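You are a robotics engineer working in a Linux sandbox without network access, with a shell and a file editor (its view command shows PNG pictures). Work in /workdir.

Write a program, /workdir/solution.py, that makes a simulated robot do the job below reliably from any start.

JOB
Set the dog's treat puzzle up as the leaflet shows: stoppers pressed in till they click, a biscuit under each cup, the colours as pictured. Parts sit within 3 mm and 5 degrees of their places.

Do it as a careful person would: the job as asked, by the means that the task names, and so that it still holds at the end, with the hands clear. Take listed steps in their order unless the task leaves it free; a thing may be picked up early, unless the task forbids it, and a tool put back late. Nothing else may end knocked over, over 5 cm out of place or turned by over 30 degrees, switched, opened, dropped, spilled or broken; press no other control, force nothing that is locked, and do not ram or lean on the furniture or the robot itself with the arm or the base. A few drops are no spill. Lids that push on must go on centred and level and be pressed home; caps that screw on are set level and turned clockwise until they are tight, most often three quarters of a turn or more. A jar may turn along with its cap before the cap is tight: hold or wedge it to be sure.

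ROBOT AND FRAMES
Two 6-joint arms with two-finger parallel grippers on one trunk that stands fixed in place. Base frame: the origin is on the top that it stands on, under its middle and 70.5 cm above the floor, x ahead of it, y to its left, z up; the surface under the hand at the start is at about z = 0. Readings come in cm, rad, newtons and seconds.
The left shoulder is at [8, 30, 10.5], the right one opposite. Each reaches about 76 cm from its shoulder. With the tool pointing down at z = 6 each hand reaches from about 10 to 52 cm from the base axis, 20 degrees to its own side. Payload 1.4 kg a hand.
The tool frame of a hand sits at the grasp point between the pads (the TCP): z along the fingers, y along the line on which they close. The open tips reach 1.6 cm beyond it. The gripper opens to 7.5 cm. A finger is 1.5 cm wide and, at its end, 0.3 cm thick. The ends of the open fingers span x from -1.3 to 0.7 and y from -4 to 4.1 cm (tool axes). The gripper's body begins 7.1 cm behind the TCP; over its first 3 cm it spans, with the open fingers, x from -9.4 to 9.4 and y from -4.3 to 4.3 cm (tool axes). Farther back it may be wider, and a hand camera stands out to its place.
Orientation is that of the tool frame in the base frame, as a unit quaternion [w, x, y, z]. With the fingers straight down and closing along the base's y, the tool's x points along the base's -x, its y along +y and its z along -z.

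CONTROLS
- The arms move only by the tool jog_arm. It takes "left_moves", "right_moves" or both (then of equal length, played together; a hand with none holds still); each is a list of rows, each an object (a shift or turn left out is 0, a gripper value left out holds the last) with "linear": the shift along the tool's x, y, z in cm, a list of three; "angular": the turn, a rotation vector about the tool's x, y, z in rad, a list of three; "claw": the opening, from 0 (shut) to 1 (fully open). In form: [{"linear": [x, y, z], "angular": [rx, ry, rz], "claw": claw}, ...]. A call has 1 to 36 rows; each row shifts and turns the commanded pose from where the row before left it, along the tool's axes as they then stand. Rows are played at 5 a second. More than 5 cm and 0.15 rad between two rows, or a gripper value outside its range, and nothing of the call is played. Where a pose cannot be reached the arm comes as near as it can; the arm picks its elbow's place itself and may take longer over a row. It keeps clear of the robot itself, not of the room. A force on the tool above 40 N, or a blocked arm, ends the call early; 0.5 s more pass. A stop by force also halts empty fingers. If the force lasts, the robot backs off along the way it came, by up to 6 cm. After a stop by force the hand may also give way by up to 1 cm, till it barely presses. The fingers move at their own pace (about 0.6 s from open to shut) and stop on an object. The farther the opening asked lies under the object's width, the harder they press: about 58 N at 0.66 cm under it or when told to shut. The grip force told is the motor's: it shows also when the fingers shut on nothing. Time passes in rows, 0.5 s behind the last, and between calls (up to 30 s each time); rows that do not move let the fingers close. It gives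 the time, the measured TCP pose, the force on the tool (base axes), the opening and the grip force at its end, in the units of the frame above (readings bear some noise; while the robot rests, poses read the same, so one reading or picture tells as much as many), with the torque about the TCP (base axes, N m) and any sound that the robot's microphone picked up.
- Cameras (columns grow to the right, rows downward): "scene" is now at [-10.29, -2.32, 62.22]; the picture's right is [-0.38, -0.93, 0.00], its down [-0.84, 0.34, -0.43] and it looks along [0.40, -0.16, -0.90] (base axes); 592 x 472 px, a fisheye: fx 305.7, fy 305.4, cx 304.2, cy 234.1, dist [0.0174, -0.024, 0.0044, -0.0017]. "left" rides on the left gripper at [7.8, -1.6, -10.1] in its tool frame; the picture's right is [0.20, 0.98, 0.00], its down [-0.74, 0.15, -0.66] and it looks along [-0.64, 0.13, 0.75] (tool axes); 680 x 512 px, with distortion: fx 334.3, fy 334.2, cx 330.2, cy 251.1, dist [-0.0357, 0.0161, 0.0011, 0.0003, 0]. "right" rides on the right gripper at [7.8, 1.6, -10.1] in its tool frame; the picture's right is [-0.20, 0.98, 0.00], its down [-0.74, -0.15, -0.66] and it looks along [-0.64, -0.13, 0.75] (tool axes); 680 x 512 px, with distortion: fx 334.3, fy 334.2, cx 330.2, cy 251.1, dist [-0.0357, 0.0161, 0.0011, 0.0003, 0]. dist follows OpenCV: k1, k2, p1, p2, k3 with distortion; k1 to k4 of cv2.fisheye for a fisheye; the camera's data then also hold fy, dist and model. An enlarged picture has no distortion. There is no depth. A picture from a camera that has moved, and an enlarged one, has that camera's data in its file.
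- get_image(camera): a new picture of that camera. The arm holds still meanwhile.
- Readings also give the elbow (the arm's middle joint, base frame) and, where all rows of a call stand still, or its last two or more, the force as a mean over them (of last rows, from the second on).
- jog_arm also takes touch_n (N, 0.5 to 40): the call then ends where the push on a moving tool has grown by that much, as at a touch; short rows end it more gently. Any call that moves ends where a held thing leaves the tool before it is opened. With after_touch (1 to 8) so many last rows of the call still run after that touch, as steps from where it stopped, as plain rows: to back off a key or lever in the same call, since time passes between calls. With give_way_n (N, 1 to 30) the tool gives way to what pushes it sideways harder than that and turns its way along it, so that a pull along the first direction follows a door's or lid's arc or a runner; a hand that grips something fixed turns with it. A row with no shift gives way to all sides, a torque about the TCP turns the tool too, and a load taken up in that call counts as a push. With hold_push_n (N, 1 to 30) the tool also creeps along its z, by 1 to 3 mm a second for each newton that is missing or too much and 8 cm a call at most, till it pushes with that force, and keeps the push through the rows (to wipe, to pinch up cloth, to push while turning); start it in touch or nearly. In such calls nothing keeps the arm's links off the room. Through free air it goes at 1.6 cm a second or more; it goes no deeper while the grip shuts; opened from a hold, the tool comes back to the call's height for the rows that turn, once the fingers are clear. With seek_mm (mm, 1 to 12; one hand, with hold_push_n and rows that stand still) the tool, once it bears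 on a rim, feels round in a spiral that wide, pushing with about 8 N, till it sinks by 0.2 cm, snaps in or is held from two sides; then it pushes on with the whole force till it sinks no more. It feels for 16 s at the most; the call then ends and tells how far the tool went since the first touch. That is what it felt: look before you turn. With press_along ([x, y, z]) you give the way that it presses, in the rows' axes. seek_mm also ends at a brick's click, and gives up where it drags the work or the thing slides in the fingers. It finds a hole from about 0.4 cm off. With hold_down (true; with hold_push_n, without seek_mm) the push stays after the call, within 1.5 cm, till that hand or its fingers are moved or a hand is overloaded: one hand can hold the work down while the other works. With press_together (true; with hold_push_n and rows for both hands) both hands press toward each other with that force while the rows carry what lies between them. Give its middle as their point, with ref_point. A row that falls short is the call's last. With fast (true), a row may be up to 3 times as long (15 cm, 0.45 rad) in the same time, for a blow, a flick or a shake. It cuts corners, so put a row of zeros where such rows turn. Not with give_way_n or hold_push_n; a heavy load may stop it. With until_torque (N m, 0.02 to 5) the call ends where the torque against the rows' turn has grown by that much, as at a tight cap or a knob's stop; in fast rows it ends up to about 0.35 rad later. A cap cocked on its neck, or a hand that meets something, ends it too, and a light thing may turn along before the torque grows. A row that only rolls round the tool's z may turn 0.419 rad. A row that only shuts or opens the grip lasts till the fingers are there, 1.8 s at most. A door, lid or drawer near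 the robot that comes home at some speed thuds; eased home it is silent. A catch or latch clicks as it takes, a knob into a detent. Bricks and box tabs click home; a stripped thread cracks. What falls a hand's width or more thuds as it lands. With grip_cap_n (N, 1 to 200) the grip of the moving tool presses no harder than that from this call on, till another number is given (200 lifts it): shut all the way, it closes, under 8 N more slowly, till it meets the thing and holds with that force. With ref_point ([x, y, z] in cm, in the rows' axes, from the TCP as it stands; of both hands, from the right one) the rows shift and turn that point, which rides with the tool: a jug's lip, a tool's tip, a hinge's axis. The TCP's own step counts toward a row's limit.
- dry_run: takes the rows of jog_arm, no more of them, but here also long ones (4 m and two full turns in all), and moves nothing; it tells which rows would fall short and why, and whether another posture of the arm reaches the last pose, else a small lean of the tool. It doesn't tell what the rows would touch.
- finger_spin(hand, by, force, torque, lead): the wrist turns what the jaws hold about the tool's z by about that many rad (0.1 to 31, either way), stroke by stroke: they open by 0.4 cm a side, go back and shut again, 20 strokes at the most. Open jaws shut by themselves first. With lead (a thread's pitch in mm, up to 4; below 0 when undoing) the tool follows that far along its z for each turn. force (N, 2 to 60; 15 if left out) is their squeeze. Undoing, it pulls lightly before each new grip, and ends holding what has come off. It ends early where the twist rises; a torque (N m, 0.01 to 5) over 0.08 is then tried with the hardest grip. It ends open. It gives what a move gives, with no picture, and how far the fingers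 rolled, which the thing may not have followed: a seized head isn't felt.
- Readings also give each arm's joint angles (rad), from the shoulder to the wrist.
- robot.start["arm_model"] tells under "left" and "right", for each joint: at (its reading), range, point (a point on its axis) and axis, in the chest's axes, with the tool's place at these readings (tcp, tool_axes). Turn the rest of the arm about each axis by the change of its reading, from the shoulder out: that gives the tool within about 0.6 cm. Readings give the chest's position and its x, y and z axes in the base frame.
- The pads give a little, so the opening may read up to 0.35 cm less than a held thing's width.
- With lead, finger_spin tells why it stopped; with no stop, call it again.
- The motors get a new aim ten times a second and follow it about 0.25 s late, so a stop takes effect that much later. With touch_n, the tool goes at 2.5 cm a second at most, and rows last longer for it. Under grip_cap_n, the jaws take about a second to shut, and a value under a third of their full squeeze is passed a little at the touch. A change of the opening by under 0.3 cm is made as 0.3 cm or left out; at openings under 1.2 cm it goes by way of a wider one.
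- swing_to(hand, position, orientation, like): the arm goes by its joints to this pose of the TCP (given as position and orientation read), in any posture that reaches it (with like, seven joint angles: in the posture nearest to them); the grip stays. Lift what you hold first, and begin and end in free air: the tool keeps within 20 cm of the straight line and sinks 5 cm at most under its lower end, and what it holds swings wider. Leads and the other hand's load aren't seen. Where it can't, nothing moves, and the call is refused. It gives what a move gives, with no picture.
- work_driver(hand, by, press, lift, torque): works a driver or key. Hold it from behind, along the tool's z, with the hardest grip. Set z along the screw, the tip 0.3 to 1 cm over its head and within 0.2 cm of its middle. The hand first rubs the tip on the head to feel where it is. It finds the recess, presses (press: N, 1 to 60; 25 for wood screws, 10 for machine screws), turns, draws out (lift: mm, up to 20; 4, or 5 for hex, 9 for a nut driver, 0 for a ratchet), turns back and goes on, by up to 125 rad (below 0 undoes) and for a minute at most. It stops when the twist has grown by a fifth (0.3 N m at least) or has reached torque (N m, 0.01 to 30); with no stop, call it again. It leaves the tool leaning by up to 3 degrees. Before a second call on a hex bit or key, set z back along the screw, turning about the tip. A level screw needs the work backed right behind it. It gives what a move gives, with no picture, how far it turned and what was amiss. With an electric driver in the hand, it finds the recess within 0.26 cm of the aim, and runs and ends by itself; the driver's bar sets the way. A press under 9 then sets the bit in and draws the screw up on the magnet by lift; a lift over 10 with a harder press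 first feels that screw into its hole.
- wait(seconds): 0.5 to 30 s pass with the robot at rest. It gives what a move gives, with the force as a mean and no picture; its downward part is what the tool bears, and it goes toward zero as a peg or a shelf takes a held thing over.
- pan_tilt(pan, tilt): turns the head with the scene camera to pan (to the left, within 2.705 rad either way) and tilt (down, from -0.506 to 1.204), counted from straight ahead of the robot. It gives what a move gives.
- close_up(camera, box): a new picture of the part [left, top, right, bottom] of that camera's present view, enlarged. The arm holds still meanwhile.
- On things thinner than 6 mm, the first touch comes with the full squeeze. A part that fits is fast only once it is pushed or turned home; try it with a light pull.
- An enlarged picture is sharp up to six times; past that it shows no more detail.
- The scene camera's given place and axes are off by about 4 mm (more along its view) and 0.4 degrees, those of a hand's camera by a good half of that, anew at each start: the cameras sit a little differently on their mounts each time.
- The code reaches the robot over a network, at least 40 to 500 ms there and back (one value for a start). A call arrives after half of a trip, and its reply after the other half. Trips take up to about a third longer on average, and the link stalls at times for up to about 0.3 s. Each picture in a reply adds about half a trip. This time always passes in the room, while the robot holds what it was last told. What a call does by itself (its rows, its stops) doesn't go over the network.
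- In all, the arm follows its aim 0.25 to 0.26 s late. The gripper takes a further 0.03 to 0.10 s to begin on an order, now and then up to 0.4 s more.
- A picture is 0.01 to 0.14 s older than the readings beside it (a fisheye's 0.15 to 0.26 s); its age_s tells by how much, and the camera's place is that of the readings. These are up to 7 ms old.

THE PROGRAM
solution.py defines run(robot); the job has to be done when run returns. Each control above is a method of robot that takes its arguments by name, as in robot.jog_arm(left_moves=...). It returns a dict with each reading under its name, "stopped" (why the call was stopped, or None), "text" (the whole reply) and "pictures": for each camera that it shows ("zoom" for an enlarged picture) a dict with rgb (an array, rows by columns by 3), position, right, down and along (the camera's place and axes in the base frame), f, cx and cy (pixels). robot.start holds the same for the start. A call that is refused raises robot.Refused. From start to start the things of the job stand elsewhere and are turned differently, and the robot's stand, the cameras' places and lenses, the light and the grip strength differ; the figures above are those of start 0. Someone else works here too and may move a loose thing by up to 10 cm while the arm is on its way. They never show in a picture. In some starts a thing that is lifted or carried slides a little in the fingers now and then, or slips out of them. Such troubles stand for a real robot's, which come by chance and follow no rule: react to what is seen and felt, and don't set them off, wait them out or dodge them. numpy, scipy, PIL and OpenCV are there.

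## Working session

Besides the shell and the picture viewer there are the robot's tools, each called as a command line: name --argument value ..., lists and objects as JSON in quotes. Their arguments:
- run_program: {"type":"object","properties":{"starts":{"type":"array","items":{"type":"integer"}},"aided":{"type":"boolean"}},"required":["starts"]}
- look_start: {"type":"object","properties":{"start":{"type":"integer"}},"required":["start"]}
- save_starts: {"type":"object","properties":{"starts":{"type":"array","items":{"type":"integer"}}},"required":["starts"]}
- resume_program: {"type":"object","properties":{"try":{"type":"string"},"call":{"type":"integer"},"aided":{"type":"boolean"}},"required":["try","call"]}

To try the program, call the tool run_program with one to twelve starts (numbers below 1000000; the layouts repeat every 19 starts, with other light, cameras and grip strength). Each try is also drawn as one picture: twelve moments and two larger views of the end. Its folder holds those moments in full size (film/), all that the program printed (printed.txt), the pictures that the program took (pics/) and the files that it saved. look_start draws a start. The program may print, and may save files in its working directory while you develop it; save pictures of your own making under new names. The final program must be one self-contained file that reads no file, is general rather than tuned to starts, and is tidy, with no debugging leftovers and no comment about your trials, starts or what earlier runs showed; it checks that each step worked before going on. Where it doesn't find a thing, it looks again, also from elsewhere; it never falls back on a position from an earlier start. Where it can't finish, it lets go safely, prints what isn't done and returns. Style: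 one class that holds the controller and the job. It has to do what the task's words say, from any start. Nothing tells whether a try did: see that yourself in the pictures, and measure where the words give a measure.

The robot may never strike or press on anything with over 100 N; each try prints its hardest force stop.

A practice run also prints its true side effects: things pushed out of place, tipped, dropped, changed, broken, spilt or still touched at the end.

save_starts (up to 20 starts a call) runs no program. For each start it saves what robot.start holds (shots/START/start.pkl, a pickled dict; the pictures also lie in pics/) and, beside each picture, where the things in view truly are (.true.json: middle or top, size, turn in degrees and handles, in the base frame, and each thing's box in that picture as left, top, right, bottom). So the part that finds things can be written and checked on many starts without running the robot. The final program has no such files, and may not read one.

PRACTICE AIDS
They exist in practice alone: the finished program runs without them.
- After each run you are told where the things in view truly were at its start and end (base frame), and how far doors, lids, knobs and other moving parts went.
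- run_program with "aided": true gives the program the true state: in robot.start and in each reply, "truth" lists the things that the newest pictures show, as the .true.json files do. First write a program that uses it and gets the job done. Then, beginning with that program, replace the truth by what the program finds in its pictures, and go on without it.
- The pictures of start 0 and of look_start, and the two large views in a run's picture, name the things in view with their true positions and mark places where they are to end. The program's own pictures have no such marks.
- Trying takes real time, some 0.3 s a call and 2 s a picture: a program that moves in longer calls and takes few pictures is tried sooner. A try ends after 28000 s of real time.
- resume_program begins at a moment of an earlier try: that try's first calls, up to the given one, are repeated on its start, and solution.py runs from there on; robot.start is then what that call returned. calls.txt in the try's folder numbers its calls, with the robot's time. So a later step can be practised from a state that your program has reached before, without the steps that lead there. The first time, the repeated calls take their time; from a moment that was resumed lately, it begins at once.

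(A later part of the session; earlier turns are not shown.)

```bash
cd /workdir && cat src/a_geom.py
```

```text
"""Sets up the dog's treat puzzle in the leaflet's order: uprights, bottles, stoppers, biscuits, cups.

Lengths are in cm and poses are 4x4 matrices. Every part has a solid model. Its pose is measured by
fitting the model's edges to a picture; a held part and its seat are measured in the same picture,
so the errors of the arm and of the camera's mount drop out of the last correction.
"""
from itertools import permutations
from types import SimpleNamespace

import cv2
import numpy as np
from scipy.optimize import least_squares
from scipy.spatial import ConvexHull
from scipy.spatial.transform import Rotation

X, Y, Z = np.eye(3)
DEG = np.pi / 180


# ---------------------------------------------------------------- poses

def pose(rotation=None, position=(0, 0, 0)):
    T = np.eye(4)
    if rotation is not None:
        T[:3, :3] = rotation
    T[:3, 3] = position
    return T


def from_axes(axes, position):
    u, _, vt = np.linalg.svd(np.transpose(axes))
    return pose(u @ vt, position)


def shift(x=0.0, y=0.0, z=0.0):
    return pose(None, (x, y, z))


def turn(vector):
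    """The pose that turns about the origin by a rotation vector."""
    return pose(cv2.Rodrigues(np.asarray(vector, float))[0])


def turn_about(point, vector):
    return shift(*point) @ turn(vector) @ shift(*-np.asarray(point))


def inverse(T):
    return pose(T[:3, :3].T, -T[:3, :3].T @ T[:3, 3])


def carry(T, points):
    return np.asarray(points, float) @ T[:3, :3].T + T[:3, 3]


def rotvec(T):
    return Rotation.from_matrix(T[:3, :3]).as_rotvec()


def unit(v):
    v = np.asarray(v, float)
    return v / np.maximum(np.linalg.norm(v, axis=-1, keepdims=True), 1e-9)


def heading(T):
    """Direction of a pose's x axis seen from above, in degrees."""
    return np.degrees(np.arctan2(T[1, 0], T[0, 0]))


def tilt(T):
    """Angle between a pose's z axis and the vertical, in degrees."""
    return np.degrees(np.arccos(np.clip(T[2, 2], -1, 1)))


def wrap(degrees, period=360):
    return (degrees + period / 2) % period - period / 2


def level(position, yaw=0.0):
    return shift(*position) @ turn(Z * yaw * DEG)


def tool_pose(position, yaw, lean):
    """Fingers down, leaning by `lean` degrees towards the heading `yaw` and closing across it."""
    return level(position, yaw) @ turn(Y * (180 - lean) * DEG)


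def between(A, B, share):
    start, end = A[:3, 3], B[:3, 3]
    rotation = A[:3, :3] @ turn(rotvec(inverse(A) @ B) * share)[:3, :3]
    return pose(rotation, start + (end - start) * share)


def difference(A, B):
    """Shift and turn (base axes) that lead from pose A to pose B."""
    return np.r_[B[:3, 3] - A[:3, 3], rotvec(B @ inverse(A))]


def distance(A, B):
    return np.linalg.norm(B[:3, 3] - A[:3, 3])


def angle(A, B):
    return np.degrees(np.linalg.norm(rotvec(B @ inverse(A))))


# ---------------------------------------------------------------- solid models
# An edge sample is a row: point, tangent, and the normals of the two faces that meet there.

def line_samples(a, b, normal_a, normal_b, step=0.2):
    a, b = np.asarray(a, float), np.asarray(b, float)
    count = max(1, int(round(np.linalg.norm(b - a) / step)))
    points = a + np.outer((np.arange(count) + 0.5) / count, b - a)
    return np.hstack([points, np.tile(np.r_[unit(b - a), normal_a, normal_b], (count, 1))])


def circle(count):
    angles = np.arange(count) * 2 * np.pi / count
    return np.c_[np.cos(angles), np.sin(angles), np.zeros(count)]


def ring_samples(centre, radius, slope_a, slope_b, count=48):
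    """A level circle; a slope is the (radial, upward) normal of an adjoining face."""
    radial = circle(count)
    normals = [radial * out + Z * up for out, up in (slope_a, slope_b)]
    return np.hstack([np.asarray(centre) + radius * radial, np.cross(Z, radial)] + normals)


def rim(centre, radius):
    """The edge of a round hole in a level face."""
    return ring_samples(centre, radius, (0, 1), (-0.2, -1), max(24, int(24 * radius)))


def moved_samples(T, samples):
    rows = samples.reshape(-1, 4, 3) @ T[:3, :3].T
    rows[:, 0] += T[:3, 3]
    return rows.reshape(-1, 12)


def core_of(corners, count=40):
    """Points spread through the inside of a convex solid."""
    mixes = np.random.default_rng(0).dirichlet(np.full(len(corners), 1.5 / len(corners)), count)
    return 0.8 * mixes @ corners + 0.2 * corners.mean(0)


def hull(points, step=0.2):
    """A convex solid with flat faces."""
    points = np.asarray(points, float)
    mesh = ConvexHull(points)
    edges = []
    for i, neighbours in enumerate(mesh.neighbors):
        for j in neighbours[neighbours > i]:
            normal_a, normal_b = mesh.equations[i, :3], mesh.equations[j, :3]
            if normal_a @ normal_b < 0.995:
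                a, b = np.intersect1d(mesh.simplices[i], mesh.simplices[j])
                edges.append(line_samples(points[a], points[b], normal_a, normal_b, step))
    planes = np.unique(mesh.equations.round(5), axis=0)
    return SimpleNamespace(planes=planes, edges=np.vstack(edges), corners=points, core=core_of(points),
                           profile=None, slopes=None, frame=np.eye(4))


def stack(*layers, step=0.2):
    """The hull of level rectangles, each given as (z, x from, x to, y from, y to)."""
    return hull([(x, y, z) for z, x0, x1, y0, y1 in layers for x in (x0, x1) for y in (y0, y1)], step)


def lathe(*profile):
    """A convex solid of revolution about the z axis, from (radius, height) pairs."""
    profile = np.asarray(profile, float)
    slopes = [(0, -1)] + [unit([dz, -dr]) for dr, dz in np.diff(profile, axis=0)] + [(0, 1)]
    rings = [ring_samples(Z * z, r, slopes[i], slopes[i + 1], max(16, int(24 * r)))
             for i, (r, z) in enumerate(profile)]
    corners = np.vstack([r * circle(16) + Z * z for r, z in profile])
    planes = np.unique(ConvexHull(corners).equations.round(5), axis=0)
    return SimpleNamespace(planes=planes, edges=np.vstack(rings), corners=corners, core=core_of(corners),
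                           profile=profile, slopes=slopes[1:-1], frame=np.eye(4))


def moved(T, solid):
    return SimpleNamespace(planes=solid.planes @ inverse(T), edges=moved_samples(T, solid.edges),
                           corners=carry(T, solid.corners), core=carry(T, solid.core),
                           profile=solid.profile, slopes=solid.slopes, frame=T @ solid.frame)


def lathe_outline(solid, eye):
    """The lines along which a solid of revolution curves away from the eye."""
    eye = carry(inverse(solid.frame), eye)
    away, direction = np.hypot(eye[0], eye[1]), np.arctan2(eye[1], eye[0])
    lines = [np.zeros((0, 12))]
    for (r0, z0), (r1, z1), (out, up) in zip(solid.profile, solid.profile[1:], solid.slopes):
        cosine = (r0 - up * (eye[2] - z0) / out) / max(away, 1e-6)
        for side in (-1, 1) if abs(cosine) < 1 else ():
            radial = carry(turn(Z * (direction + side * np.arccos(cosine))), X)
            a, b, normal = radial * r0 + Z * z0, radial * r1 + Z * z1, radial * out + Z * up
            towards = 0.1 * unit(eye - a)
            lines.append(line_samples(a, b, normal + towards, normal - towards))
    return moved_samples(solid.frame, np.vstack(lines))


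def shape(solids, colours=(), rims=(), blur=0.03, **facts):
    """A thing made of convex solids, with the rims of its holes; `blur` is how unsure its outline is."""
    points = np.vstack([solid.edges[::3, :3] for solid in solids] + [solid.corners for solid in solids])
    middle = (points.min(0) + points.max(0)) / 2
    return SimpleNamespace(solids=solids, colours=colours, rims=np.vstack([np.zeros((0, 12)), *rims]), blur=blur,
                           points=points, middle=middle, radius=np.linalg.norm(points - middle, axis=1).max(), **facts)


def clearance(bodies, obstacles, enough=3.0):
    """The least distance between two lists of (shape, pose); negative where they overlap."""
    least = enough
    for a, place_a in bodies:
        for b, place_b in obstacles:
            a_in_b = inverse(place_b) @ place_a
            for inner, outer, T in (a, b, a_in_b), (b, a, inverse(a_in_b)):
                points = carry(T, inner.points)
                points = points[np.linalg.norm(points - outer.middle, axis=1) < outer.radius + least]
                if len(points) == 0:
                    break
                least = min(least, *(-depth_in(solid, points).max() for solid in outer.solids))
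    return least


def hidden_by(solid, points, eye, margin):
    """Which points have the solid, grown by the margin, between them and the eye."""
    start = points @ solid.planes[:, :3].T + solid.planes[:, 3] - margin
    rate = (eye - points) @ solid.planes[:, :3].T
    at = -start / np.where(np.abs(rate) < 1e-9, 1e-9, rate)
    enter = np.where(rate <= -1e-9, at, 0).max(axis=1, initial=0)
    leave = np.where(rate > -1e-9, at, 1).min(axis=1, initial=1)
    return enter < leave


def depth_in(solid, points):
    """How far points lie inside a solid; outside it, minus a lower bound of their distance."""
    return -(points @ solid.planes[:, :3].T + solid.planes[:, 3]).max(axis=-1)


def hidden_by_others(points, eye, others):
    hidden, rays = np.zeros(len(points), bool), unit(points - eye)
    for other, place in others:
        back = inverse(place)
        near = np.linalg.norm(np.cross(rays, carry(place, other.middle) - eye), axis=1) < other.radius + other.blur
        for solid in other.solids if near.any() else ():
            hidden[near] |= hidden_by(solid, carry(back, points[near]), carry(back, eye), other.blur)
    return hidden


def visible_edges(part, T, eye):
    """The part's edge samples that the eye sees, which lie on its outline, and their solids' numbers."""
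    local_eye = carry(inverse(T), eye)
    groups = []
    for solid in part.solids:
        samples = solid.edges
        if solid.profile is not None:
            samples = np.vstack([samples, lathe_outline(solid, local_eye)])
        for other in part.solids:
            if other is not solid:
                samples = samples[depth_in(other, samples[:, :3]) < -0.015]
        groups.append(samples)
    groups[0] = np.vstack([groups[0], part.rims])
    samples = np.vstack(groups)
    owner = np.repeat(np.arange(len(groups)), [len(group) for group in groups])
    sight = local_eye - samples[:, :3]
    front_a, front_b = (samples[:, 6:9] * sight).sum(1) > 0, (samples[:, 9:] * sight).sum(1) > 0
    seen, outline = front_a | front_b, front_a ^ front_b
    for solid in part.solids:
        seen[seen] = ~hidden_by(solid, samples[seen, :3], local_eye, -0.02)
    return samples[seen], outline[seen], owner[seen]


# ---------------------------------------------------------------- pictures

def make_view(picture):
    """A picture with its camera; `T` is the camera's pose."""
    rgb = np.ascontiguousarray(picture["rgb"][..., :3], np.float32)
    return SimpleNamespace(
        smooth=cv2.GaussianBlur(rgb, (0, 0), 0.7), hiders=[],
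        T=from_axes([picture["right"], picture["down"], picture["along"]], picture["position"]),
        size=np.array(rgb.shape[1::-1]), f=np.array([picture["f"], picture.get("fy", picture["f"])]),
        centre=np.array([picture["cx"], picture["cy"]]), fisheye=picture.get("model") == "fisheye",
        dist=np.asarray(picture.get("dist", np.zeros(5)), float))


def project(view, points):
    """Pixels of points in the base frame; points behind the camera land far outside the picture."""
    local = carry(inverse(view.T), points)
    depth = np.maximum(local[..., 2], 1e-3)
    x, y, k = local[..., 0] / depth, local[..., 1] / depth, view.dist
    r2 = x * x + y * y
    if view.fisheye:
        radius = np.sqrt(r2) + 1e-9
        theta = np.arctan(radius)
        gain = theta / radius * np.polyval([k[3], k[2], k[1], k[0], 1], theta * theta)
        x, y = x * gain, y * gain
    else:
        r2 = np.minimum(r2, 2.5)
        gain = 1 + r2 * (k[0] + r2 * (k[1] + r2 * k[4]))
        skew = 2 * np.clip(k[2] * y + k[3] * x, -0.1, 0.1)
        x, y = x * (gain + skew) + k[3] * r2, y * (gain + skew) + k[2] * r2
    return np.stack([x, y], -1) * view.f + view.centre


def in_picture(view, pixels, margin=3):
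    return ((pixels > margin) & (pixels < view.size - 1 - margin)).all(-1)


def sample(image, pixels):
    """The image's values at pixels, given as an array of any shape that ends in 2."""
    flat = np.clip(pixels.reshape(-1, 2), -10, 5000).astype(np.float32)
    count = len(flat)
    flat = np.vstack([flat, np.zeros((256 - count % 256, 2), np.float32)]).reshape(-1, 256, 2)
    values = cv2.remap(image, flat, None, cv2.INTER_LINEAR, borderMode=cv2.BORDER_REPLICATE)
    return values.reshape(-1, *image.shape[2:])[:count].reshape(pixels.shape[:-1] + image.shape[2:])


def chroma(rgb):
    """Colour without brightness: a point in the plane whose angle is the hue; grey lies at 0."""
    rgb = np.asarray(rgb, float)
    return rgb @ np.array([[1, 0], [-0.5, 0.866], [-0.5, -0.866]]) / (rgb.sum(-1, keepdims=True) + 20)


def likeness(colours, reference, slack=1.0):
    """1 where colours have the reference's chroma, falling quickly with hue and slowly with saturation."""
    size = np.linalg.norm(reference, axis=-1)
    along = unit(reference + 1e-6)
    offset = chroma(colours) - reference
    saturation = (offset * along).sum(-1) / (0.05 + 0.4 * size)
    hue = (offset * along[..., ::-1] * [1, -1]).sum(-1) / (0.035 + 0.03 * size)
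    return np.exp(-0.5 * (saturation ** 2 + hue ** 2) / slack ** 2)


def resemblance(colours, rgb):
    """How like a colour the colours are, allowing for light and shade."""
    brightness = np.log((np.sum(colours, axis=-1) + 20) / np.sum(rgb, axis=-1))
    return likeness(colours, chroma(rgb)) * np.exp(-0.5 * (brightness / 0.55) ** 2)


def in_sight(view, points, others):
    hidden = hidden_by_others(points, view.T[:3, 3], [*others, *view.hiders])
    return in_picture(view, project(view, points)) & ~hidden


def seen_colours(view, points, others=()):
    """The picture's colours at those of the points that it shows."""
    return sample(view.smooth, project(view, points[in_sight(view, points, others)]))


def edge_candidates(view, part, T, others, reach):
    """For each visible edge sample, the likeliest colour steps across it within `reach` cm."""
    samples, outline, owner = visible_edges(part, T, view.T[:3, 3])
    keep = in_sight(view, carry(T, samples[:, :3]), others)
    if (keep & outline).sum() < 3:
        return None
    sight = keep[outline].mean()
    samples, outline, owner = samples[keep], outline[keep], owner[keep]
    placed = moved_samples(T, samples)
    points = placed[:, :3]
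    pixels = project(view, points)
    along = unit(project(view, points + 0.01 * placed[:, 3:6]) - pixels)
    across = along[:, ::-1] * [1, -1]
    outward = project(view, points + 0.01 * (placed[:, 6:9] + placed[:, 9:])) - pixels
    across *= np.where((outward * across).sum(1) < 0, -1, 1)[:, None]
    scale = view.f[0] / np.median(np.linalg.norm(points - view.T[:3, 3], axis=1))
    span = max(2.5, reach * scale)
    step = max(0.5, span / 30)
    offsets = np.arange(-np.ceil(span / step) - 2, np.ceil(span / step) + 3) * step
    line = pixels[:, None] + offsets[:, None] * across[:, None]
    profile = sum(sample(view.smooth, line + side * along[:, None]) for side in (-2, 0, 2)) / 3
    slope = np.linalg.norm(profile[:, 2:] - profile[:, :-2], axis=2)
    peaks = np.where((slope[:, 1:-1] > slope[:, :-2]) & (slope[:, 1:-1] >= slope[:, 2:]), slope[:, 1:-1], 0)
    best = np.argsort(-peaks, axis=1)[:, :5]
    before, top, after = (np.take_along_axis(slope, best + i, 1) for i in range(3))
    refinement = np.clip(0.5 * (before - after) / np.minimum(before - 2 * top + after, -1e-6), -1, 1)
    offset = offsets[best + 2] + refinement * step
    strength = np.maximum(np.take_along_axis(peaks, best, 1) - 2, 0)
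    weight = strength / (strength + 6)
    inner, outer = (sample(view.smooth, pixels[:, None] + (offset + side)[..., None] * across[:, None])
                    for side in (-2, 2))
    for number, solid in enumerate(part.solids):
        rows = outline & (owner == number)
        colours = seen_colours(view, carry(T, solid.core), others) if rows.any() else ()
        if len(colours) > 3:
            own = np.median(chroma(colours), axis=0)
            weight[rows] *= (0.2 + 0.8 * likeness(inner[rows], own, 1.5)) * (1 - 0.4 * likeness(outer[rows], own))
    weight[~outline] *= 0.3
    return SimpleNamespace(view=view, points=samples[:, :3], outline=outline, pixels=pixels, across=across,
                           offset=offset, weight=weight, span=span, scale=scale, sight=sight)


def edge_slopes(found, T, pivot):
    """By how many pixels each sample moves across its edge for 1 cm along each of the pivot's axes."""
    points = carry(T, found.points)
    pixels = project(found.view, points)
    return np.stack([((project(found.view, points + 1e-3 * axis) - pixels) * found.across).sum(1) * 1e3
                     for axis in (T @ pivot)[:3, :3].T], 1)


def likely_shifts(found, T, pivot, spread, reach, count):
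    """The shifts within reach, well apart, at which the most edge samples meet a candidate."""
    ranges = [np.linspace(-1, 1, 11) * min(reach, 3 * s) if s > reach / 12 else [0.0] for s in spread[:3]]
    shifts = np.stack(np.meshgrid(*ranges), -1).reshape(-1, 3)
    some = slice(None, None, 1 + len(found.points) // 250)
    gaps = found.offset[some, None] - (edge_slopes(found, T, pivot)[some] @ shifts.T)[..., None]
    near = np.maximum(1 - np.abs(gaps) / max(1.5, found.span / 4), 0)
    votes = (near * found.weight[some, None]).max(2).mean(0) - 0.01 * ((shifts / spread[:3]) ** 2).sum(1)
    for _ in range(count):
        best = shifts[np.argmax(votes)]
        yield best
        votes[np.linalg.norm(shifts - best, axis=1) < 0.45 * reach] -= 1


def edge_residuals(found, T, tolerance):
    """Each sample's distance in pixels to its likeliest candidate, with that match's weight."""
    travelled = ((project(found.view, carry(T, found.points)) - found.pixels) * found.across).sum(1)
    gaps = found.offset - travelled[:, None]
    weights = found.weight / (1 + (gaps / tolerance) ** 2) ** 2
    best = weights.argmax(1)[:, None]
    return np.take_along_axis(gaps, best, 1)[:, 0], np.take_along_axis(weights, best, 1)[:, 0]


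def fit(view, part, guess, spread, reach, others=(), starts=None, pivot=None, tries=1):
    """Fits a part's pose to the edges in a picture, looking up to `reach` cm from the guess or `starts`.

    `spread` is how far the pose may be from the guess: three shifts (cm) and three turns (degrees)
    in the frame `pivot`, by default the part's own axes at its middle. The result's `share` tells
    how clearly the outline showed, from 0 to 1, and `sight` how much of it was in sight.
    """
    spread = np.asarray(spread, float)
    prior = 1 / np.r_[spread[:3], spread[3:] * DEG] ** 2
    pivot = shift(*part.middle) if pivot is None else pivot
    back = inverse(pivot)

    def departure(T):
        offset = inverse(guess @ pivot) @ T @ pivot
        return np.r_[offset[:3, 3], rotvec(offset)]

    def refine(T, stages):
        while stages[-1] > 0.1:
            stages.append(stages[-1] * 0.55)
        for stage in stages + stages[-1:]:
            found = edge_candidates(view, part, T, others, stage)
            if found is None:
                return unseen
            for narrowing in (0.6, 0.45, 0.35, 0.25):
                gaps, weights = edge_residuals(found, T, max(found.span * narrowing, 0.7))
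                weights = weights / (0.3 + (0.02 * found.scale) ** 2)
                slopes = edge_slopes(found, T, pivot)
                jacobian = np.hstack([slopes, np.cross(carry(back, found.points), slopes)])
                step = np.linalg.solve(np.diag(prior) + jacobian.T @ (jacobian * weights[:, None]),
                                       jacobian.T @ (gaps * weights) - prior * departure(T))
                T = T @ pivot @ shift(*step[:3]) @ turn(step[3:]) @ back
        outline = edge_residuals(found, T, 1.0 + 0.03 * found.scale)[1][found.outline]
        score = edge_residuals(found, T, 1.0)[1].sum() / max(len(outline), 12) - 0.002 * prior @ departure(T) ** 2
        return SimpleNamespace(T=T, share=outline.sum() / max(len(outline), 12), sight=found.sight, score=score)

    unseen = SimpleNamespace(T=guess, share=0.0, sight=0.0, score=-np.inf)
    results = [unseen]
    for start in starts or [guess]:
        first = edge_candidates(view, part, start, others, reach)
        for offset in likely_shifts(first, start, pivot, spread, reach, tries) if first else ():
            results.append(refine(start @ pivot @ shift(*offset) @ back, [reach * (0.6 if tries == 1 else 0.35)]))
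    return max(results, key=lambda result: result.score)


def colour_match(view, part, T, others=()):
    """How well the picture has the part's colour where its bulk would be, from 0 to 1."""
    core = np.vstack([solid.core for solid, colour in zip(part.solids, part.colours) if colour == part.colours[0]])
    colours = seen_colours(view, carry(T, core), others)
    return np.percentile(resemblance(colours, part.colours[0]), 65) if len(colours) > 5 else 0.0


def search(view, part, attitudes, places, count):
    """The likeliest poses of a part in a picture: one of the attitudes, shifted to one of the places."""
    palette = list(dict.fromkeys(part.colours))
    alike = np.dstack([resemblance(view.smooth, colour) for colour in palette]).astype(np.float32)
    likely = cv2.blur(alike[..., 0], (15, 15))
    eye, poses, scores = view.T[:3, 3], [], []
    for attitude in attitudes:
        pixels = project(view, places + carry(attitude, part.middle))
        spots = places[in_picture(view, pixels) & (sample(likely, pixels) > 0.2)]
        tiles = np.unique(spots // 12, axis=0, return_inverse=True)[1].ravel()
        for tile in (spots[tiles == number] for number in np.unique(tiles)):
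            samples, outline, owner = visible_edges(part, attitude, eye - tile.mean(0))
            some = np.flatnonzero(outline)[::1 + outline.sum() // 60]
            samples = moved_samples(attitude, samples[some])
            across = unit(np.cross(samples[:, 3:6], samples[:, :3] + tile.mean(0) - eye))
            across *= part.grain * np.sign((across * (samples[:, 6:9] + samples[:, 9:])).sum(1))[:, None]
            inner, outer = (project(view, tile[:, None] + samples[:, :3] + side * across) for side in (-1, 1))
            own = np.s_[:, np.arange(len(some)), np.array([palette.index(part.colours[i]) for i in owner[some]], int)]
            step = np.linalg.norm(sample(view.smooth, inner) - sample(view.smooth, outer), axis=-1)
            edge = step / (step + 25) * sample(alike, inner)[own] * (1 - 0.5 * sample(alike, outer)[own])
            score = (edge * in_picture(view, outer)).sum(1) / max(len(some), 1)
            best = np.argsort(-score)[:60]
            poses += [shift(*place) @ attitude for place in tile[best]]
            scores += list(score[best])
    chosen = []
    for i in np.argsort(scores)[::-1]:
        if len(chosen) == count or scores[i] < 0.1:
            break
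        if all(np.linalg.norm(carry(poses[i], part.middle) - carry(T, part.middle)) > 2 for T in chosen):
            chosen.append(poses[i])
    return chosen
```

```bash
cd /workdir && cat src/b_parts.py src/c_arm.py
```

```text
# ---------------------------------------------------------------- the puzzle's parts
# The board's x axis points from its wells to its mortises. A part's origin is the middle of its underside,
# but a bottle's lies between its pins.

WOOD, WHITE = (205, 165, 105), (225, 224, 220)
BOARD_TOP, TRAY_FLOOR = 2.4, 0.4
COLUMNS = (8.3, 0.0, -8.3)
MORTISES = [shift(5, y, 0.9) for y in COLUMNS]
CRADLES = [shift(5, y, 13.15) for y in (4.15, -4.15)]
WELLS = [shift(-5, y, 1.9) for y in COLUMNS]
HOLLOWS = [shift(-5, y, 1.52) for y in COLUMNS]
MOUTH = shift(z=1.19)
PAD = np.array([-0.3, 0, 0.9])


def upright_solids():
    solids = [[(1.5, -2, 2, -0.8, 0.8), (11.85, -2, 2, -0.8, 0.8)],
              [(0, -1.37, 1.37, -0.67, 0.67), (0.13, -1.5, 1.5, -0.8, 0.8), (1.5, -1.5, 1.5, -0.8, 0.8)]]
    prong = (11.85, 0.47, 2), (13.4, 0.47, 2), (13.8, 0.685, 2), (14.2, 0.9, 1.6)
    solids += [[(z, side * inner, side * outer, -0.8, 0.8) for z, inner, outer in prong] for side in (-1, 1)]
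    return [stack(*layers) for layers in solids]


def pin_solids(side):
    collar, pin = lathe((0.8, 1.9), (0.8, 3.08), (0.66, 3.22)), lathe((0.4, 3.22), (0.4, 3.86), (0.26, 4))
    return [moved(turn(X * side * 90 * DEG), solid) for solid in (collar, pin)]


def board_rims():
    corners = np.array([(1.55, 0.85), (-1.55, 0.85), (-1.55, -0.85), (1.55, -0.85)])
    for y in COLUMNS:
        yield rim((-5, y, BOARD_TOP), 2.72)
        for a, b in zip(corners, np.roll(corners, 1, axis=0)):
            inward = np.r_[-0.2 * unit(a + b), -1]
            yield line_samples(np.r_[a + (5, y), BOARD_TOP], np.r_[b + (5, y), BOARD_TOP], Z, inward, 0.15)


def board_with(items):
    """The board with these parts in their seats, as one shape."""
    slab = stack((0, -9.2, 9.2, -12.5, 12.5), (BOARD_TOP, -9.2, 9.2, -12.5, 12.5), step=0.4)
    solids = [slab] + [moved(item.seat, solid) for item in items for solid in item.kind.solids]
    colours = [(235, 195, 130)] + [colour for item in items for colour in item.kind.colours]
    return shape(solids, colours, board_rims(), name="board", grain=0.5)


def grasps(*kinds):
    """Ways to hold a part, from (turn about it, height of the pads, its width there, dislike)."""
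    return [SimpleNamespace(T=tool_pose(Z * height, yaw, lean) @ shift(*-PAD), width=width,
                            cost=dislike + ((lean - 22) / 12) ** 2)
            for yaw, height, width, dislike in kinds for lean in (15, 22, 29, 36, 43)]


def part(name, solids, colours, rims=(), **facts):
    """A loose part, which looks the same after a turn by `period`.

    `force` is the grip on it (None if it is brittle) and `push` the most that it is pushed home with.
    It is carried to `hover` above its seat and can first touch the seat from `entry` above.
    """
    return shape(solids, colours, rims, name=name, grain=0.3, **facts)


def cup(name, colour):
    solids = [lathe((2.5, 0), (2.61, 0.11), (2.61, 0.8), (2.0, 3.4), (1.2, 3.9)),
              lathe((1.2, 3.9), (1.2, 5.5), (1.0, 5.7))]
    return part(name, solids, [colour] * 2, period=15, grasps=grasps((0, 5.0, 2.4, 0)),
                printed=0.65 * np.array(colour), force=18, push=4, entry=0.5, hover=3.5)


BOARD = board_with([])
LEAFLET = shape([stack((0, 0, 19, -21, 21), (26.4, 14.5, 14.6, -21, 21), step=0.8)], [(185, 183, 175)],
                name="leaflet", grain=0.8)
PAGE = np.array([unit((14.5, 0, 26.4)), Y, (0, 0, 0)])
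PICTURED_WELLS = np.array([(2.2, y, 4.05) for y in (-12.2, -15.3, -18.3)])
UPRIGHT = part("upright", upright_solids(), [WOOD] * 4, period=180, grasps=grasps((0, 9.5, 1.6, 0), (90, 10.5, 4.0, 6)),
               force=55, push=8, entry=1.5, hover=3.5)
BOTTLE = part("bottle", [lathe((1.92, -6.66), (2.1, -6.48), (2.1, 1.84)), *pin_solids(1), *pin_solids(-1)],
              [(205, 122, 52)] + [WHITE] * 4, [rim(Z * 1.84, 1.74)], period=180,
              grasps=grasps((90, 0.65, 4.2, 0), (60, 0.85, 4.2, 0), (120, 0.85, 4.2, 0), (0, 1.8, 4.2, 3)),
              force=25, push=4, entry=2.75, hover=5.0)
STOPPER = part("stopper", [lathe((2.16, 0.65), (2.16, 1.76), (1.96, 1.96)), lathe((1.58, 0), (1.7, 0.18), (1.7, 0.65))],
               [WHITE] * 2, [rim(Z * 1.96, 0.7)], period=15, grasps=grasps((0, 1.6, 4.3, 0)),
               force=50, push=32, entry=0.65, hover=2.8)
BISCUIT = part("biscuit", [lathe((1.2, 0), (1.45, 0.25), (1.45, 1.55), (1.2, 1.8))], [(135, 88, 58)], period=15,
               grasps=grasps((0, 1.45, 2.9, 0)), force=None, push=0, entry=0.4, hover=2.8)
CUPS = [cup("red cup", (180, 60, 50)), cup("yellow cup", (215, 185, 70)), cup("blue cup", (60, 100, 165))]
KIT = [UPRIGHT] * 3 + [BOTTLE] * 2 + [STOPPER] * 2 + [BISCUIT] * 3 + CUPS


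def table_places(x_range, y_range, z, step):
    return np.stack(np.meshgrid(np.arange(*x_range, step), np.arange(*y_range, step), [z]), -1).reshape(-1, 3)


# ---------------------------------------------------------------- the arms
# Joint angles `q` are the true ones: the readings plus the `offsets` that calibration finds.
# It also finds `base`, the shift from the arm's own frame to the one that the head's camera sees.

STIFFNESS = np.array([7800, 7800, 7800, 1000, 1000, 900])  # N cm per rad


def gripper(gap, side):
    """A hand in its tool frame: fingers, their carriage, body and wrist; given its side, also its camera."""
    solids = []
    for finger in (-1, 1):
        tip, knee, root = [(z, x, 0.58, finger * gap / 2, finger * (gap / 2 + thickness))
                           for z, x, thickness in ((1.51, -0.62, 0.28), (-0.85, -2.47, 0.65), (-5.5, -6.87, 2.6))]
        solids += [stack(tip, knee, step=0.1), stack(knee, root)]
    half = max(4.5, gap / 2 + 3)
    blocks = [(-5.5, -9, -9.6, 0.65, -half, half), (-9, -15, -7.3, -1.5, -2.9, 2.9), (-15, -22, -9, 1, -4, 4)]
    if side:
        blocks.append((-9.3, -12.7, 6.9, 10.3, -1.7 * side - 1.5, -1.7 * side + 1.5))
    solids += [stack((z0, *outline), (z1, *outline), step=0.5) for z0, z1, *outline in blocks]
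    return shape(solids, blur=0.25)


def make_arm(start, name):
    model = start["arm_model"][name]
    chest = from_axes(start["chest axes"], start["chest position"])
    moving = np.linalg.norm(model["axis"], axis=1) > 0.5
    axes = unit(np.array(model["axis"])[moving]) @ chest[:3, :3].T
    points = carry(chest, np.array(model["point"])[moving])
    at = np.array(model["at"])[moving]
    arm = SimpleNamespace(name=name, side=1 if name == "left" else -1, moving=moving, axes=axes, points=points, at=at,
                          limits=np.array(model["range"])[moving].T, offsets=np.zeros(6), base=np.zeros(3), q=at,
                          home=chest @ from_axes(model["tool_axes"], model["tcp"]), held=None, parked=False)
    arm.read_mount = arm.mount = inverse(read_tool(start, name)) @ make_view(start["pictures"][name]).T
    return arm


def read_tool(reply, name):
    rotation = Rotation.from_quat(np.roll(reply[name + "_orientation"], -1))
    return pose(rotation.as_matrix(), reply[name + "_position"])


def forward(arm, q):
    """The tool's pose at these joint angles, and its Jacobian."""
    T, axes, points = np.eye(4), np.zeros((6, 3)), np.zeros((6, 3))
    for i, change in enumerate(q - arm.at):
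        axes[i], points[i] = T[:3, :3] @ arm.axes[i], carry(T, arm.points[i])
        rotation = cv2.Rodrigues(arm.axes[i] * change)[0]
        T = T @ pose(rotation, arm.points[i] - rotation @ arm.points[i])
    T = T @ arm.home
    return T, np.hstack([np.cross(axes, T[:3, 3] - points), axes]).T


def joints_at(arm, read, joints):
    """The true joint angles for a read tool pose, which is more exact than the read `joints`."""
    for _ in range(2):
        now, jacobian = forward(arm, joints)
        joints = joints + np.linalg.lstsq(jacobian, difference(now, read), rcond=1e-4)[0]
    return joints + arm.offsets


def tool_at(arm, q=None):
    return shift(*arm.base) @ forward(arm, arm.q if q is None else q)[0]


def fit_errors(arm, sightings):
    """The joints' offsets and the base's shift that explain pairs of joint readings and true tool poses."""
    def misfit(errors):
        tools = [shift(*errors[6:]) @ forward(arm, joints + errors[:6] * DEG)[0] for joints, _ in sightings]
        gaps = [difference(tool, true) / np.repeat([0.12, 0.3 * DEG], 3) for tool, (_, true) in zip(tools, sightings)]
        return np.r_[np.ravel(gaps), errors / (1.5, 1.5, 2, 3, 3, 3, 2, 2, 2)]

    errors = least_squares(misfit, np.zeros(9)).x
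    return errors[:6] * DEG, errors[6:]


def yielding(arm, q, point):
    """How far the soft joints have to be aimed past q for each newton that a point is to push straight down."""
    tool, jacobian = forward(arm, q)
    lever = point - arm.base - tool[:3, 3]
    return jacobian.T @ np.r_[-Z, np.cross(lever, -Z)] / STIFFNESS


def bearing(arm, point):
    """The direction from the arm's base to a point, in degrees."""
    return np.degrees(np.arctan2(point[1] - arm.points[0, 1], point[0] - arm.points[0, 0]))


def solve(arm, T, q=None, margin=0.01):
    """Joint angles for a tool pose; at a joint's limit the orientation gives way, not the position."""
    if q is None:
        swing = (bearing(arm, T[:3, 3]) - bearing(arm, arm.home[:3, 3])) * DEG * arm.axes[0, 2]
        q = np.r_[arm.at[0] + swing, arm.at[1:]]
    low, high = arm.limits + arm.offsets + [[margin], [-margin]]
    weights = np.array([1, 1, 1, 5, 5, 5])
    for _ in range(30):
        now, jacobian = forward(arm, q)
        error, jacobian = difference(shift(*arm.base) @ now, T) * weights, jacobian * weights[:, None]
        for _ in range(2):
            step = np.linalg.solve(jacobian.T @ jacobian + 0.05 * np.eye(6), jacobian.T @ error)
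            jacobian = jacobian * ~((q <= low) & (step < 0) | (q >= high) & (step > 0))
        q = np.clip(q + step / max(1, np.abs(step).max() / 0.5), low, high)
        if np.abs(step).max() < 2e-5:
            break
    return q


def reaches(arm, T, q):
    tool = tool_at(arm, q)
    return distance(tool, T) < 0.1 and angle(tool, T) < 0.5


def steps_between(A, B, length, degrees):
    count = int(np.ceil(max(distance(A, B) / length, angle(A, B) / degrees, 1e-6)))
    return [between(A, B, (i + 1) / count) for i in range(count)]


def glide(arm, q, T, pace=2.0):
    """The joint path that takes the tool from q straight to T."""
    path = [q]
    for waypoint in steps_between(tool_at(arm, q), T, pace, 4.5):
        path.append(solve(arm, waypoint, path[-1]))
    return path


def sweep(start, end):
    """The joint path that eases from one set of angles to another."""
    count = 2 + int(np.abs(end - start).max() / 0.06)
    return [start + (end - start) * share for share in 0.5 - 0.5 * np.cos(np.linspace(0, np.pi, count))]


def rows_along(arm, path):
    """Rows for jog_arm that follow a joint path."""
    poses = [tool_at(arm, path[0] - arm.offsets)]
    for q in path[1:]:
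        poses += steps_between(poses[-1], tool_at(arm, q - arm.offsets), 4.5, 8)
    steps = [inverse(a) @ b for a, b in zip(poses, poses[1:])]
    return [{"linear": step[:3, 3].tolist(), "angular": rotvec(step).tolist()} for step in steps]


def post(x, y, radius, height):
    return shape([lathe((radius, 0), (radius, height))]), shift(x, y)


ROBOT = [post(6, 30, 5.5, 25), post(6, -30, 5.5, 25), post(3, 0, 4.5, 50)]
```

```bash
cd /workdir && cat src/z_dev.py refit.py sm.sh lg.sh show.py resume.py build.sh ed.py; ls runs | tail -30; ls
```

```text
# ======== development only
import pickle, time, traceback
from PIL import Image
np.set_printoptions(precision=2, suppress=True, linewidth=200)
LOG = open("log.txt", "w")
STATE = SimpleNamespace(calls=0, fits=[], rgb={}, t=0.0, quiet=False, pics=[], draw={}, replies=[])


def log(*a):
    print(f"[{STATE.calls}]", *a, file=LOG, flush=True)


def D6(d):
    return np.r_[d[:3], np.degrees(d[3:])]


class Proxy:
    def __init__(self, robot):
        self._r, self.start, self.Refused = robot, robot.start, robot.Refused

    def __getattr__(self, name):
        def call(**kw):
            STATE.calls += 1
            r = getattr(self._r, name)(**kw)
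            STATE.replies.append((STATE.calls, name, kw, {k: v for k, v in r.items() if k not in ("pictures", "text")}))
            if r.get("pictures"):
                STATE.pics.append(STATE.calls)
            if name == "jog_arm":
                h = "left" if "left_moves" in kw else "right"
                extra = [l for l in r["text"].split("\n") if not l.startswith(("left_", "right_", "time_s", "chest", "head", "left joints", "right joints"))]
                log("jog", h, len(kw[h + "_moves"]), {k: v for k, v in kw.items() if "moves" not in k and k != "press_along"}, "t", r["time_s"], "P", r[h + "_position"], "F", r[h + "_ft_force"], "gap", r[h + "_finger_gap"], r[h + "_gripper_force"], *[e[:100 if e.startswith("stopped") else 300] for e in extra], *["KEY:" + k[:30] for k in r if not k.startswith(("left", "right", "chest", "head", "time")) and k not in ("text", "stopped", "pictures")])
            return r
        return call


_make_view, _fit = make_view, fit


def make_view(picture):
    v = _make_view(picture)
    v.n = STATE.calls
    v.pic = {k: x for k, x in picture.items() if k != "rgb"}
    return v


def fit(view, part, guess, spread, reach, others=(), starts=None, pivot=None, tries=1):
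    r = _fit(view, part, guess, spread, reach, others, starts, pivot, tries)
    views, start = [view], starts[0] if starts and len(starts) < 5 else None
    name = getattr(part, "name", "fingers")
    if not STATE.quiet:
        log("  fit", name, "share %.2f sight %.2f" % (r.share, r.sight), "col %.2f" % (colour_match(views[0], part, r.T, others) if part.colours else 0), "at", r.T[:3, 3], "yaw %.1f tilt %.1f" % (heading(r.T), tilt(r.T)), "d", D6(difference(guess if start is None else start, r.T)))
        for v in views:
            s, o, _ = visible_edges(part, r.T, v.T[:3, 3])
            k = in_sight(v, carry(r.T, s[:, :3]), others); s, o = s[k], o[k]
            STATE.draw.setdefault(v.n, []).append((project(v, carry(r.T, s[:, :3])).astype(np.float32), o, r.share))
        STATE.fits.append(dict(views=[(v.n, v.T, [(float(h.solids[2].corners[:, 1].min() * 2), T) for h, T in v.hiders]) for v in views], part=name, nsolids=len(part.solids), starts=starts, tries=tries, guess=guess, spread=spread, reach=reach, start=start, pivot=pivot, T=r.T, share=r.share,
                               others=[(getattr(k, "name", None), T) for k, T in others]))
    return r


STATES, RESUME = {}, None
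KINDS = {k.name: k for k in KIT}


class Dev(TreatPuzzle):
    def prepare(self):
        if not RESUME:
            return super().prepare()
        s = RESUME
        for arm, a in zip(self.arms, s["arms"]):
            vars(arm).update(a)
        self.note(self.first)
        self.head_mount = s["head"]
        self.board, self.leaflet = SimpleNamespace(kind=BOARD, T=s["board"]), SimpleNamespace(kind=LEAFLET, T=s["leaflet"])
        self.steps = [(KINDS[n], seat) for n, seat in s["steps"]]
        self.loose = [SimpleNamespace(kind=KINDS[n], T=T) for n, T in s["loose"]]
        self.placed = [SimpleNamespace(kind=self.steps[i][0], seat=self.steps[i][1]) for i in s["placed"]]

    def fit_in(self, kind, seat):
        start = dict(self.robot.start)
        start["pictures"] = {k: {**p, "rgb": np.zeros_like(p["rgb"])} for k, p in start["pictures"].items()}
        STATE.start = getattr(STATE, "start", start)
        STATES[STATE.calls] = dict(
            calls=STATE.calls, start=STATE.start, head=self.head_mount, board=self.board.T, leaflet=self.leaflet.T,
            arms=[dict(offsets=a.offsets, base=a.base, mount=a.mount, parked=a.parked) for a in self.arms],
            steps=[(k.name, s) for k, s in self.steps], loose=[(i.kind.name, i.T) for i in self.loose],
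            placed=[next(n for n, (k, s) in enumerate(self.steps) if k is i.kind and s is i.seat) for i in self.placed])
        log("STEP", kind.name, seat[:3, 3])
        super().fit_in(kind, seat)

    def confirm(self, view, kind, seat):
        T, goal = super().confirm(view, kind, seat)
        log("CONFIRM", kind.name, D6(difference(goal, T)))
        return T, goal

    def offset(self, arm, goal):
        o = super().offset(arm, goal)
        if o != getattr(STATE, "o", None):
            log("  OFFSET %.2f %.2f" % o, D6(difference(goal, tool_at(arm) @ arm.held.grip)))
        STATE.o = o
        return o

    def calibrate(self, arm):
        super().calibrate(arm)
        log("calibrated", arm.name, np.degrees(arm.offsets), arm.base, (inverse(arm.read_mount) @ arm.mount)[:3, 3])

    def plan(self, item, seat):
        t = time.time()
        arm, grasp = super().plan(item, seat)
        T = item.T @ grasp.T
        log("PLAN", item.kind.name, item.T[:3, 3], arm.name, "yaw %.0f lean %.0f" % (wrap(heading(T) + 180), 180 - tilt(T)), "%.1fs" % (time.time() - t))
        return arm, grasp

    def measure(self, arm, seat, reach):
        held, goal = super().measure(arm, seat, reach)
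        log("MEASURE", arm.held.kind.name, "off", D6(difference(goal, held)), "grip", D6(difference(arm.held.taken, arm.held.grip)))
        return held, goal


_print = print


def print(*a, **k):
    _print(*a, **k)
    if "file" not in k:
        log("PRINT", *a)


def run(robot):
    t = time.time()
    try:
        proxy = Proxy(robot)
        if RESUME:
            proxy.start = RESUME["start"]
            STATE.calls = RESUME["calls"]
        job = Dev(proxy)
        job.first = robot.start
        job.build()
    except Exception:
        log(traceback.format_exc())
        print(traceback.format_exc()[-200:])
    finally:
        print("calls", STATE.calls, "real %.0f s, cpu %.0f s" % (time.time() - t, time.process_time()))
        pickle.dump((STATE.fits, STATE.draw, STATE.pics), open("fits.pkl", "wb"))
        pickle.dump(STATE.replies, open("replies.pkl", "wb"))
        pickle.dump(STATES, open("states.pkl", "wb"))
"""Offline access to the fits of a run."""
import sys,glob,pickle,json,numpy as np
from PIL import Image
sys.path.insert(0,'/workdir/tmp')
import core as C
np.set_printoptions(precision=2, suppress=True, linewidth=200)
KINDS={k.name:k for k in C.KIT+[C.BOARD,C.LEAFLET]}
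def D6(d): return np.r_[d[:3],np.degrees(d[3:])]
class Run:
    def __init__(s,name):
        s.dir=sorted(glob.glob(f'/workdir/runs/{name}*'))[-1]
        s.fits,s.draw,s.pics=pickle.load(open(s.dir+'/fits.pkl','rb'))[:3]
        s.files=dict(zip(s.pics,sorted((f for f in glob.glob(s.dir+'/pics/*.png') if '/000_' not in f),key=lambda f:int(f.split('/')[-1].split('_')[0]))))
    def view(s,n,T=None):
        f=s.files[n]; p=json.load(open(f[:-4]+'.json')); p['rgb']=np.array(Image.open(f).convert('RGB'))
        v=C.make_view(p); v.side=1 if 'left' in f else -1; v.rgb=p['rgb']
        if T is not None: v.T=T
        return v
    def at(s,n,part=None):
        return [f for f in s.fits if f['views'][0][0]==n and (part is None or f['part']==part)]
    def setup(s,f,widen=0):
        n,T,h=f['views'][0]; v=s.view(n,T)
        v.hiders=[(C.gripper(abs(g)+widen,None),Tt) for g,Tt in h]
        return v,[(KINDS[k],T) for k,T in f['others'] if k in KINDS]
#!/bin/bash
# sm.sh RUN : summary of all tries of a run
for d in /workdir/runs/$1*; do
 echo "== $(basename $d) steps $(grep -c STEP $d/log.txt) confirms $(grep -c CONFIRM $d/log.txt)"
 grep -E "PRINT|heard: [^s]|stopped in|Error" $d/log.txt | sed 's/ *\]/]/g; s/\[ */[/g; s/  */ /g; s/KEY.*//' | cut -c1-${W:-200}
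 grep CONFIRM $d/log.txt | sed 's/\[ */[/g' | python3 -c "
import sys,re,numpy as np
for l in sys.stdin:
    v=np.array(l.split('[')[2].split(']')[0].split(),float)
    if np.abs(v[:3]).max()>0.25 or np.abs(v[3:]).max()>2.5: print(l.strip())"
 grep MEASURE $d/log.txt | python3 -c "
import sys,re,numpy as np
for l in sys.stdin:
    v=np.array(l.split('grip [')[1].split(']')[0].split(),float)
    if np.abs(v[:3]).max()>0.45 or np.abs(v[3:]).max()>4: print(l.split(' off')[0],'grip',v)"
done
#!/bin/bash
# lg.sh run from to [pattern] : part of a log
f=$(ls -d /workdir/runs/$1* | tail -1)/log.txt
awk -v a=$2 -v b=$3 'match($0,/^\[[0-9]+\]/){n=substr($0,2,RLENGTH-2)+0; if(n>=a&&n<=b)print}' $f | grep -E "${4:-.}" | sed 's/ *\]/]/g; s/\[ */[/g; s/  */ /g' | cut -c1-${W:-210}
"""show.py run cols size n1 n2 ...  : pictures with the fits drawn in"""
import sys,glob,pickle,numpy as np,cv2
from PIL import Image
from view import montage
run=sorted(glob.glob(f'/workdir/runs/{sys.argv[1]}*'))[-1]
fits,draw,pics=pickle.load(open(run+'/fits.pkl','rb'))
files=dict(zip(pics,sorted((f for f in glob.glob(run+'/pics/*.png') if '/000_' not in f),key=lambda f:int(f.split('/')[-1].split('_')[0]))))
ims=[];ns=[]
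args=sys.argv[4:] or sorted(draw)
for a in args:
    n=int(str(a).split(':')[0]); box=[int(x) for x in str(a).split(':')[1].split(',')] if ':' in str(a) else None
    k=files[n]
    im=np.array(Image.open(k).convert('RGB')); sc=1; x0=y0=0
    if box: x0,y0,x1,y1=box; sc=int(sys.argv[3])/(x1-x0); im=cv2.resize(im[y0:y1,x0:x1],None,fx=sc,fy=sc,interpolation=cv2.INTER_CUBIC)
    for px,o,s in draw.get(n,[]):
        if s<float(__import__('os').environ.get('MIN',0)): continue
        for u,kk in zip((px-[x0,y0]+.5)*sc-.5,o):
            if abs(u).max()<3000: cv2.circle(im,(int(round(u[0]*16)),int(round(u[1]*16))),11,((0,255,0) if s>.42 else (255,0,255)) if kk else (0,90,255),-1,cv2.LINE_AA,4)
    ims.append(im);ns.append(n)
montage(ims,int(sys.argv[2]),'/workdir/tmp/a.png',int(sys.argv[3]),ns)
"""resume.py RUN CALL : builds solution.py with the state of that moment"""
import sys,glob,pickle,zlib,base64,os
run=sorted(glob.glob(f'/workdir/runs/{sys.argv[1]}*'))[-1]
S=pickle.load(open(run+'/states.pkl','rb'))
if len(sys.argv)<3: print({k:len(s['placed']) for k,s in S.items()}); sys.exit()
os.system('/workdir/build.sh')
b=base64.b64encode(zlib.compress(pickle.dumps(S[int(sys.argv[2])]))).decode()
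open('/workdir/solution.py','a').write(f'\nimport zlib,base64\nRESUME=pickle.loads(zlib.decompress(base64.b64decode("{b}")))\n')
print(os.path.basename(run))
#!/bin/sh
cd /workdir
cat src/a_geom.py src/b_parts.py src/c_arm.py src/d_job.py > tmp/core.py
if [ "$1" = final ]; then cp tmp/core.py solution.py; else cat tmp/core.py src/z_dev.py > solution.py; fi
python3 -m py_compile solution.py && wc -l solution.py; rm -rf __pycache__
def sub(f,*pairs):
    f='/workdir/'+f; s=open(f).read()
    for a,b in pairs:
        assert a in s,(f,a)
        s=s.replace(a,b)
    open(f,'w').write(s)
def cut(f,a,b,new):
    f='/workdir/'+f; s=open(f).read(); i=s.index(a); j=s.index(b,i+1) if b else len(s)
    open(f,'w').write(s[:i]+new+s[j:])
023_start3
024_start3
025_start3
026_start3
027_start3
028_start3
029_start3
030_start3
031_start3
032_start3
033_start3
034_start3
035_start3
036_start3
037_start3
038_start3
039_start5
040_start3
040_start4
040_start6
040_start7
040_start8
040_start9
041_start4
042_start10
042_start11
042_start6
042_start7
042_start8
042_start9
build.sh
dev.py
ed.py
kin.py
layouts.py
lg.sh
pics
refit.py
resume.py
runs
shapefit.py
shots
show.py
sm.sh
solution.py
src
start0
tmp
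util.py
view.py
vis.py
```

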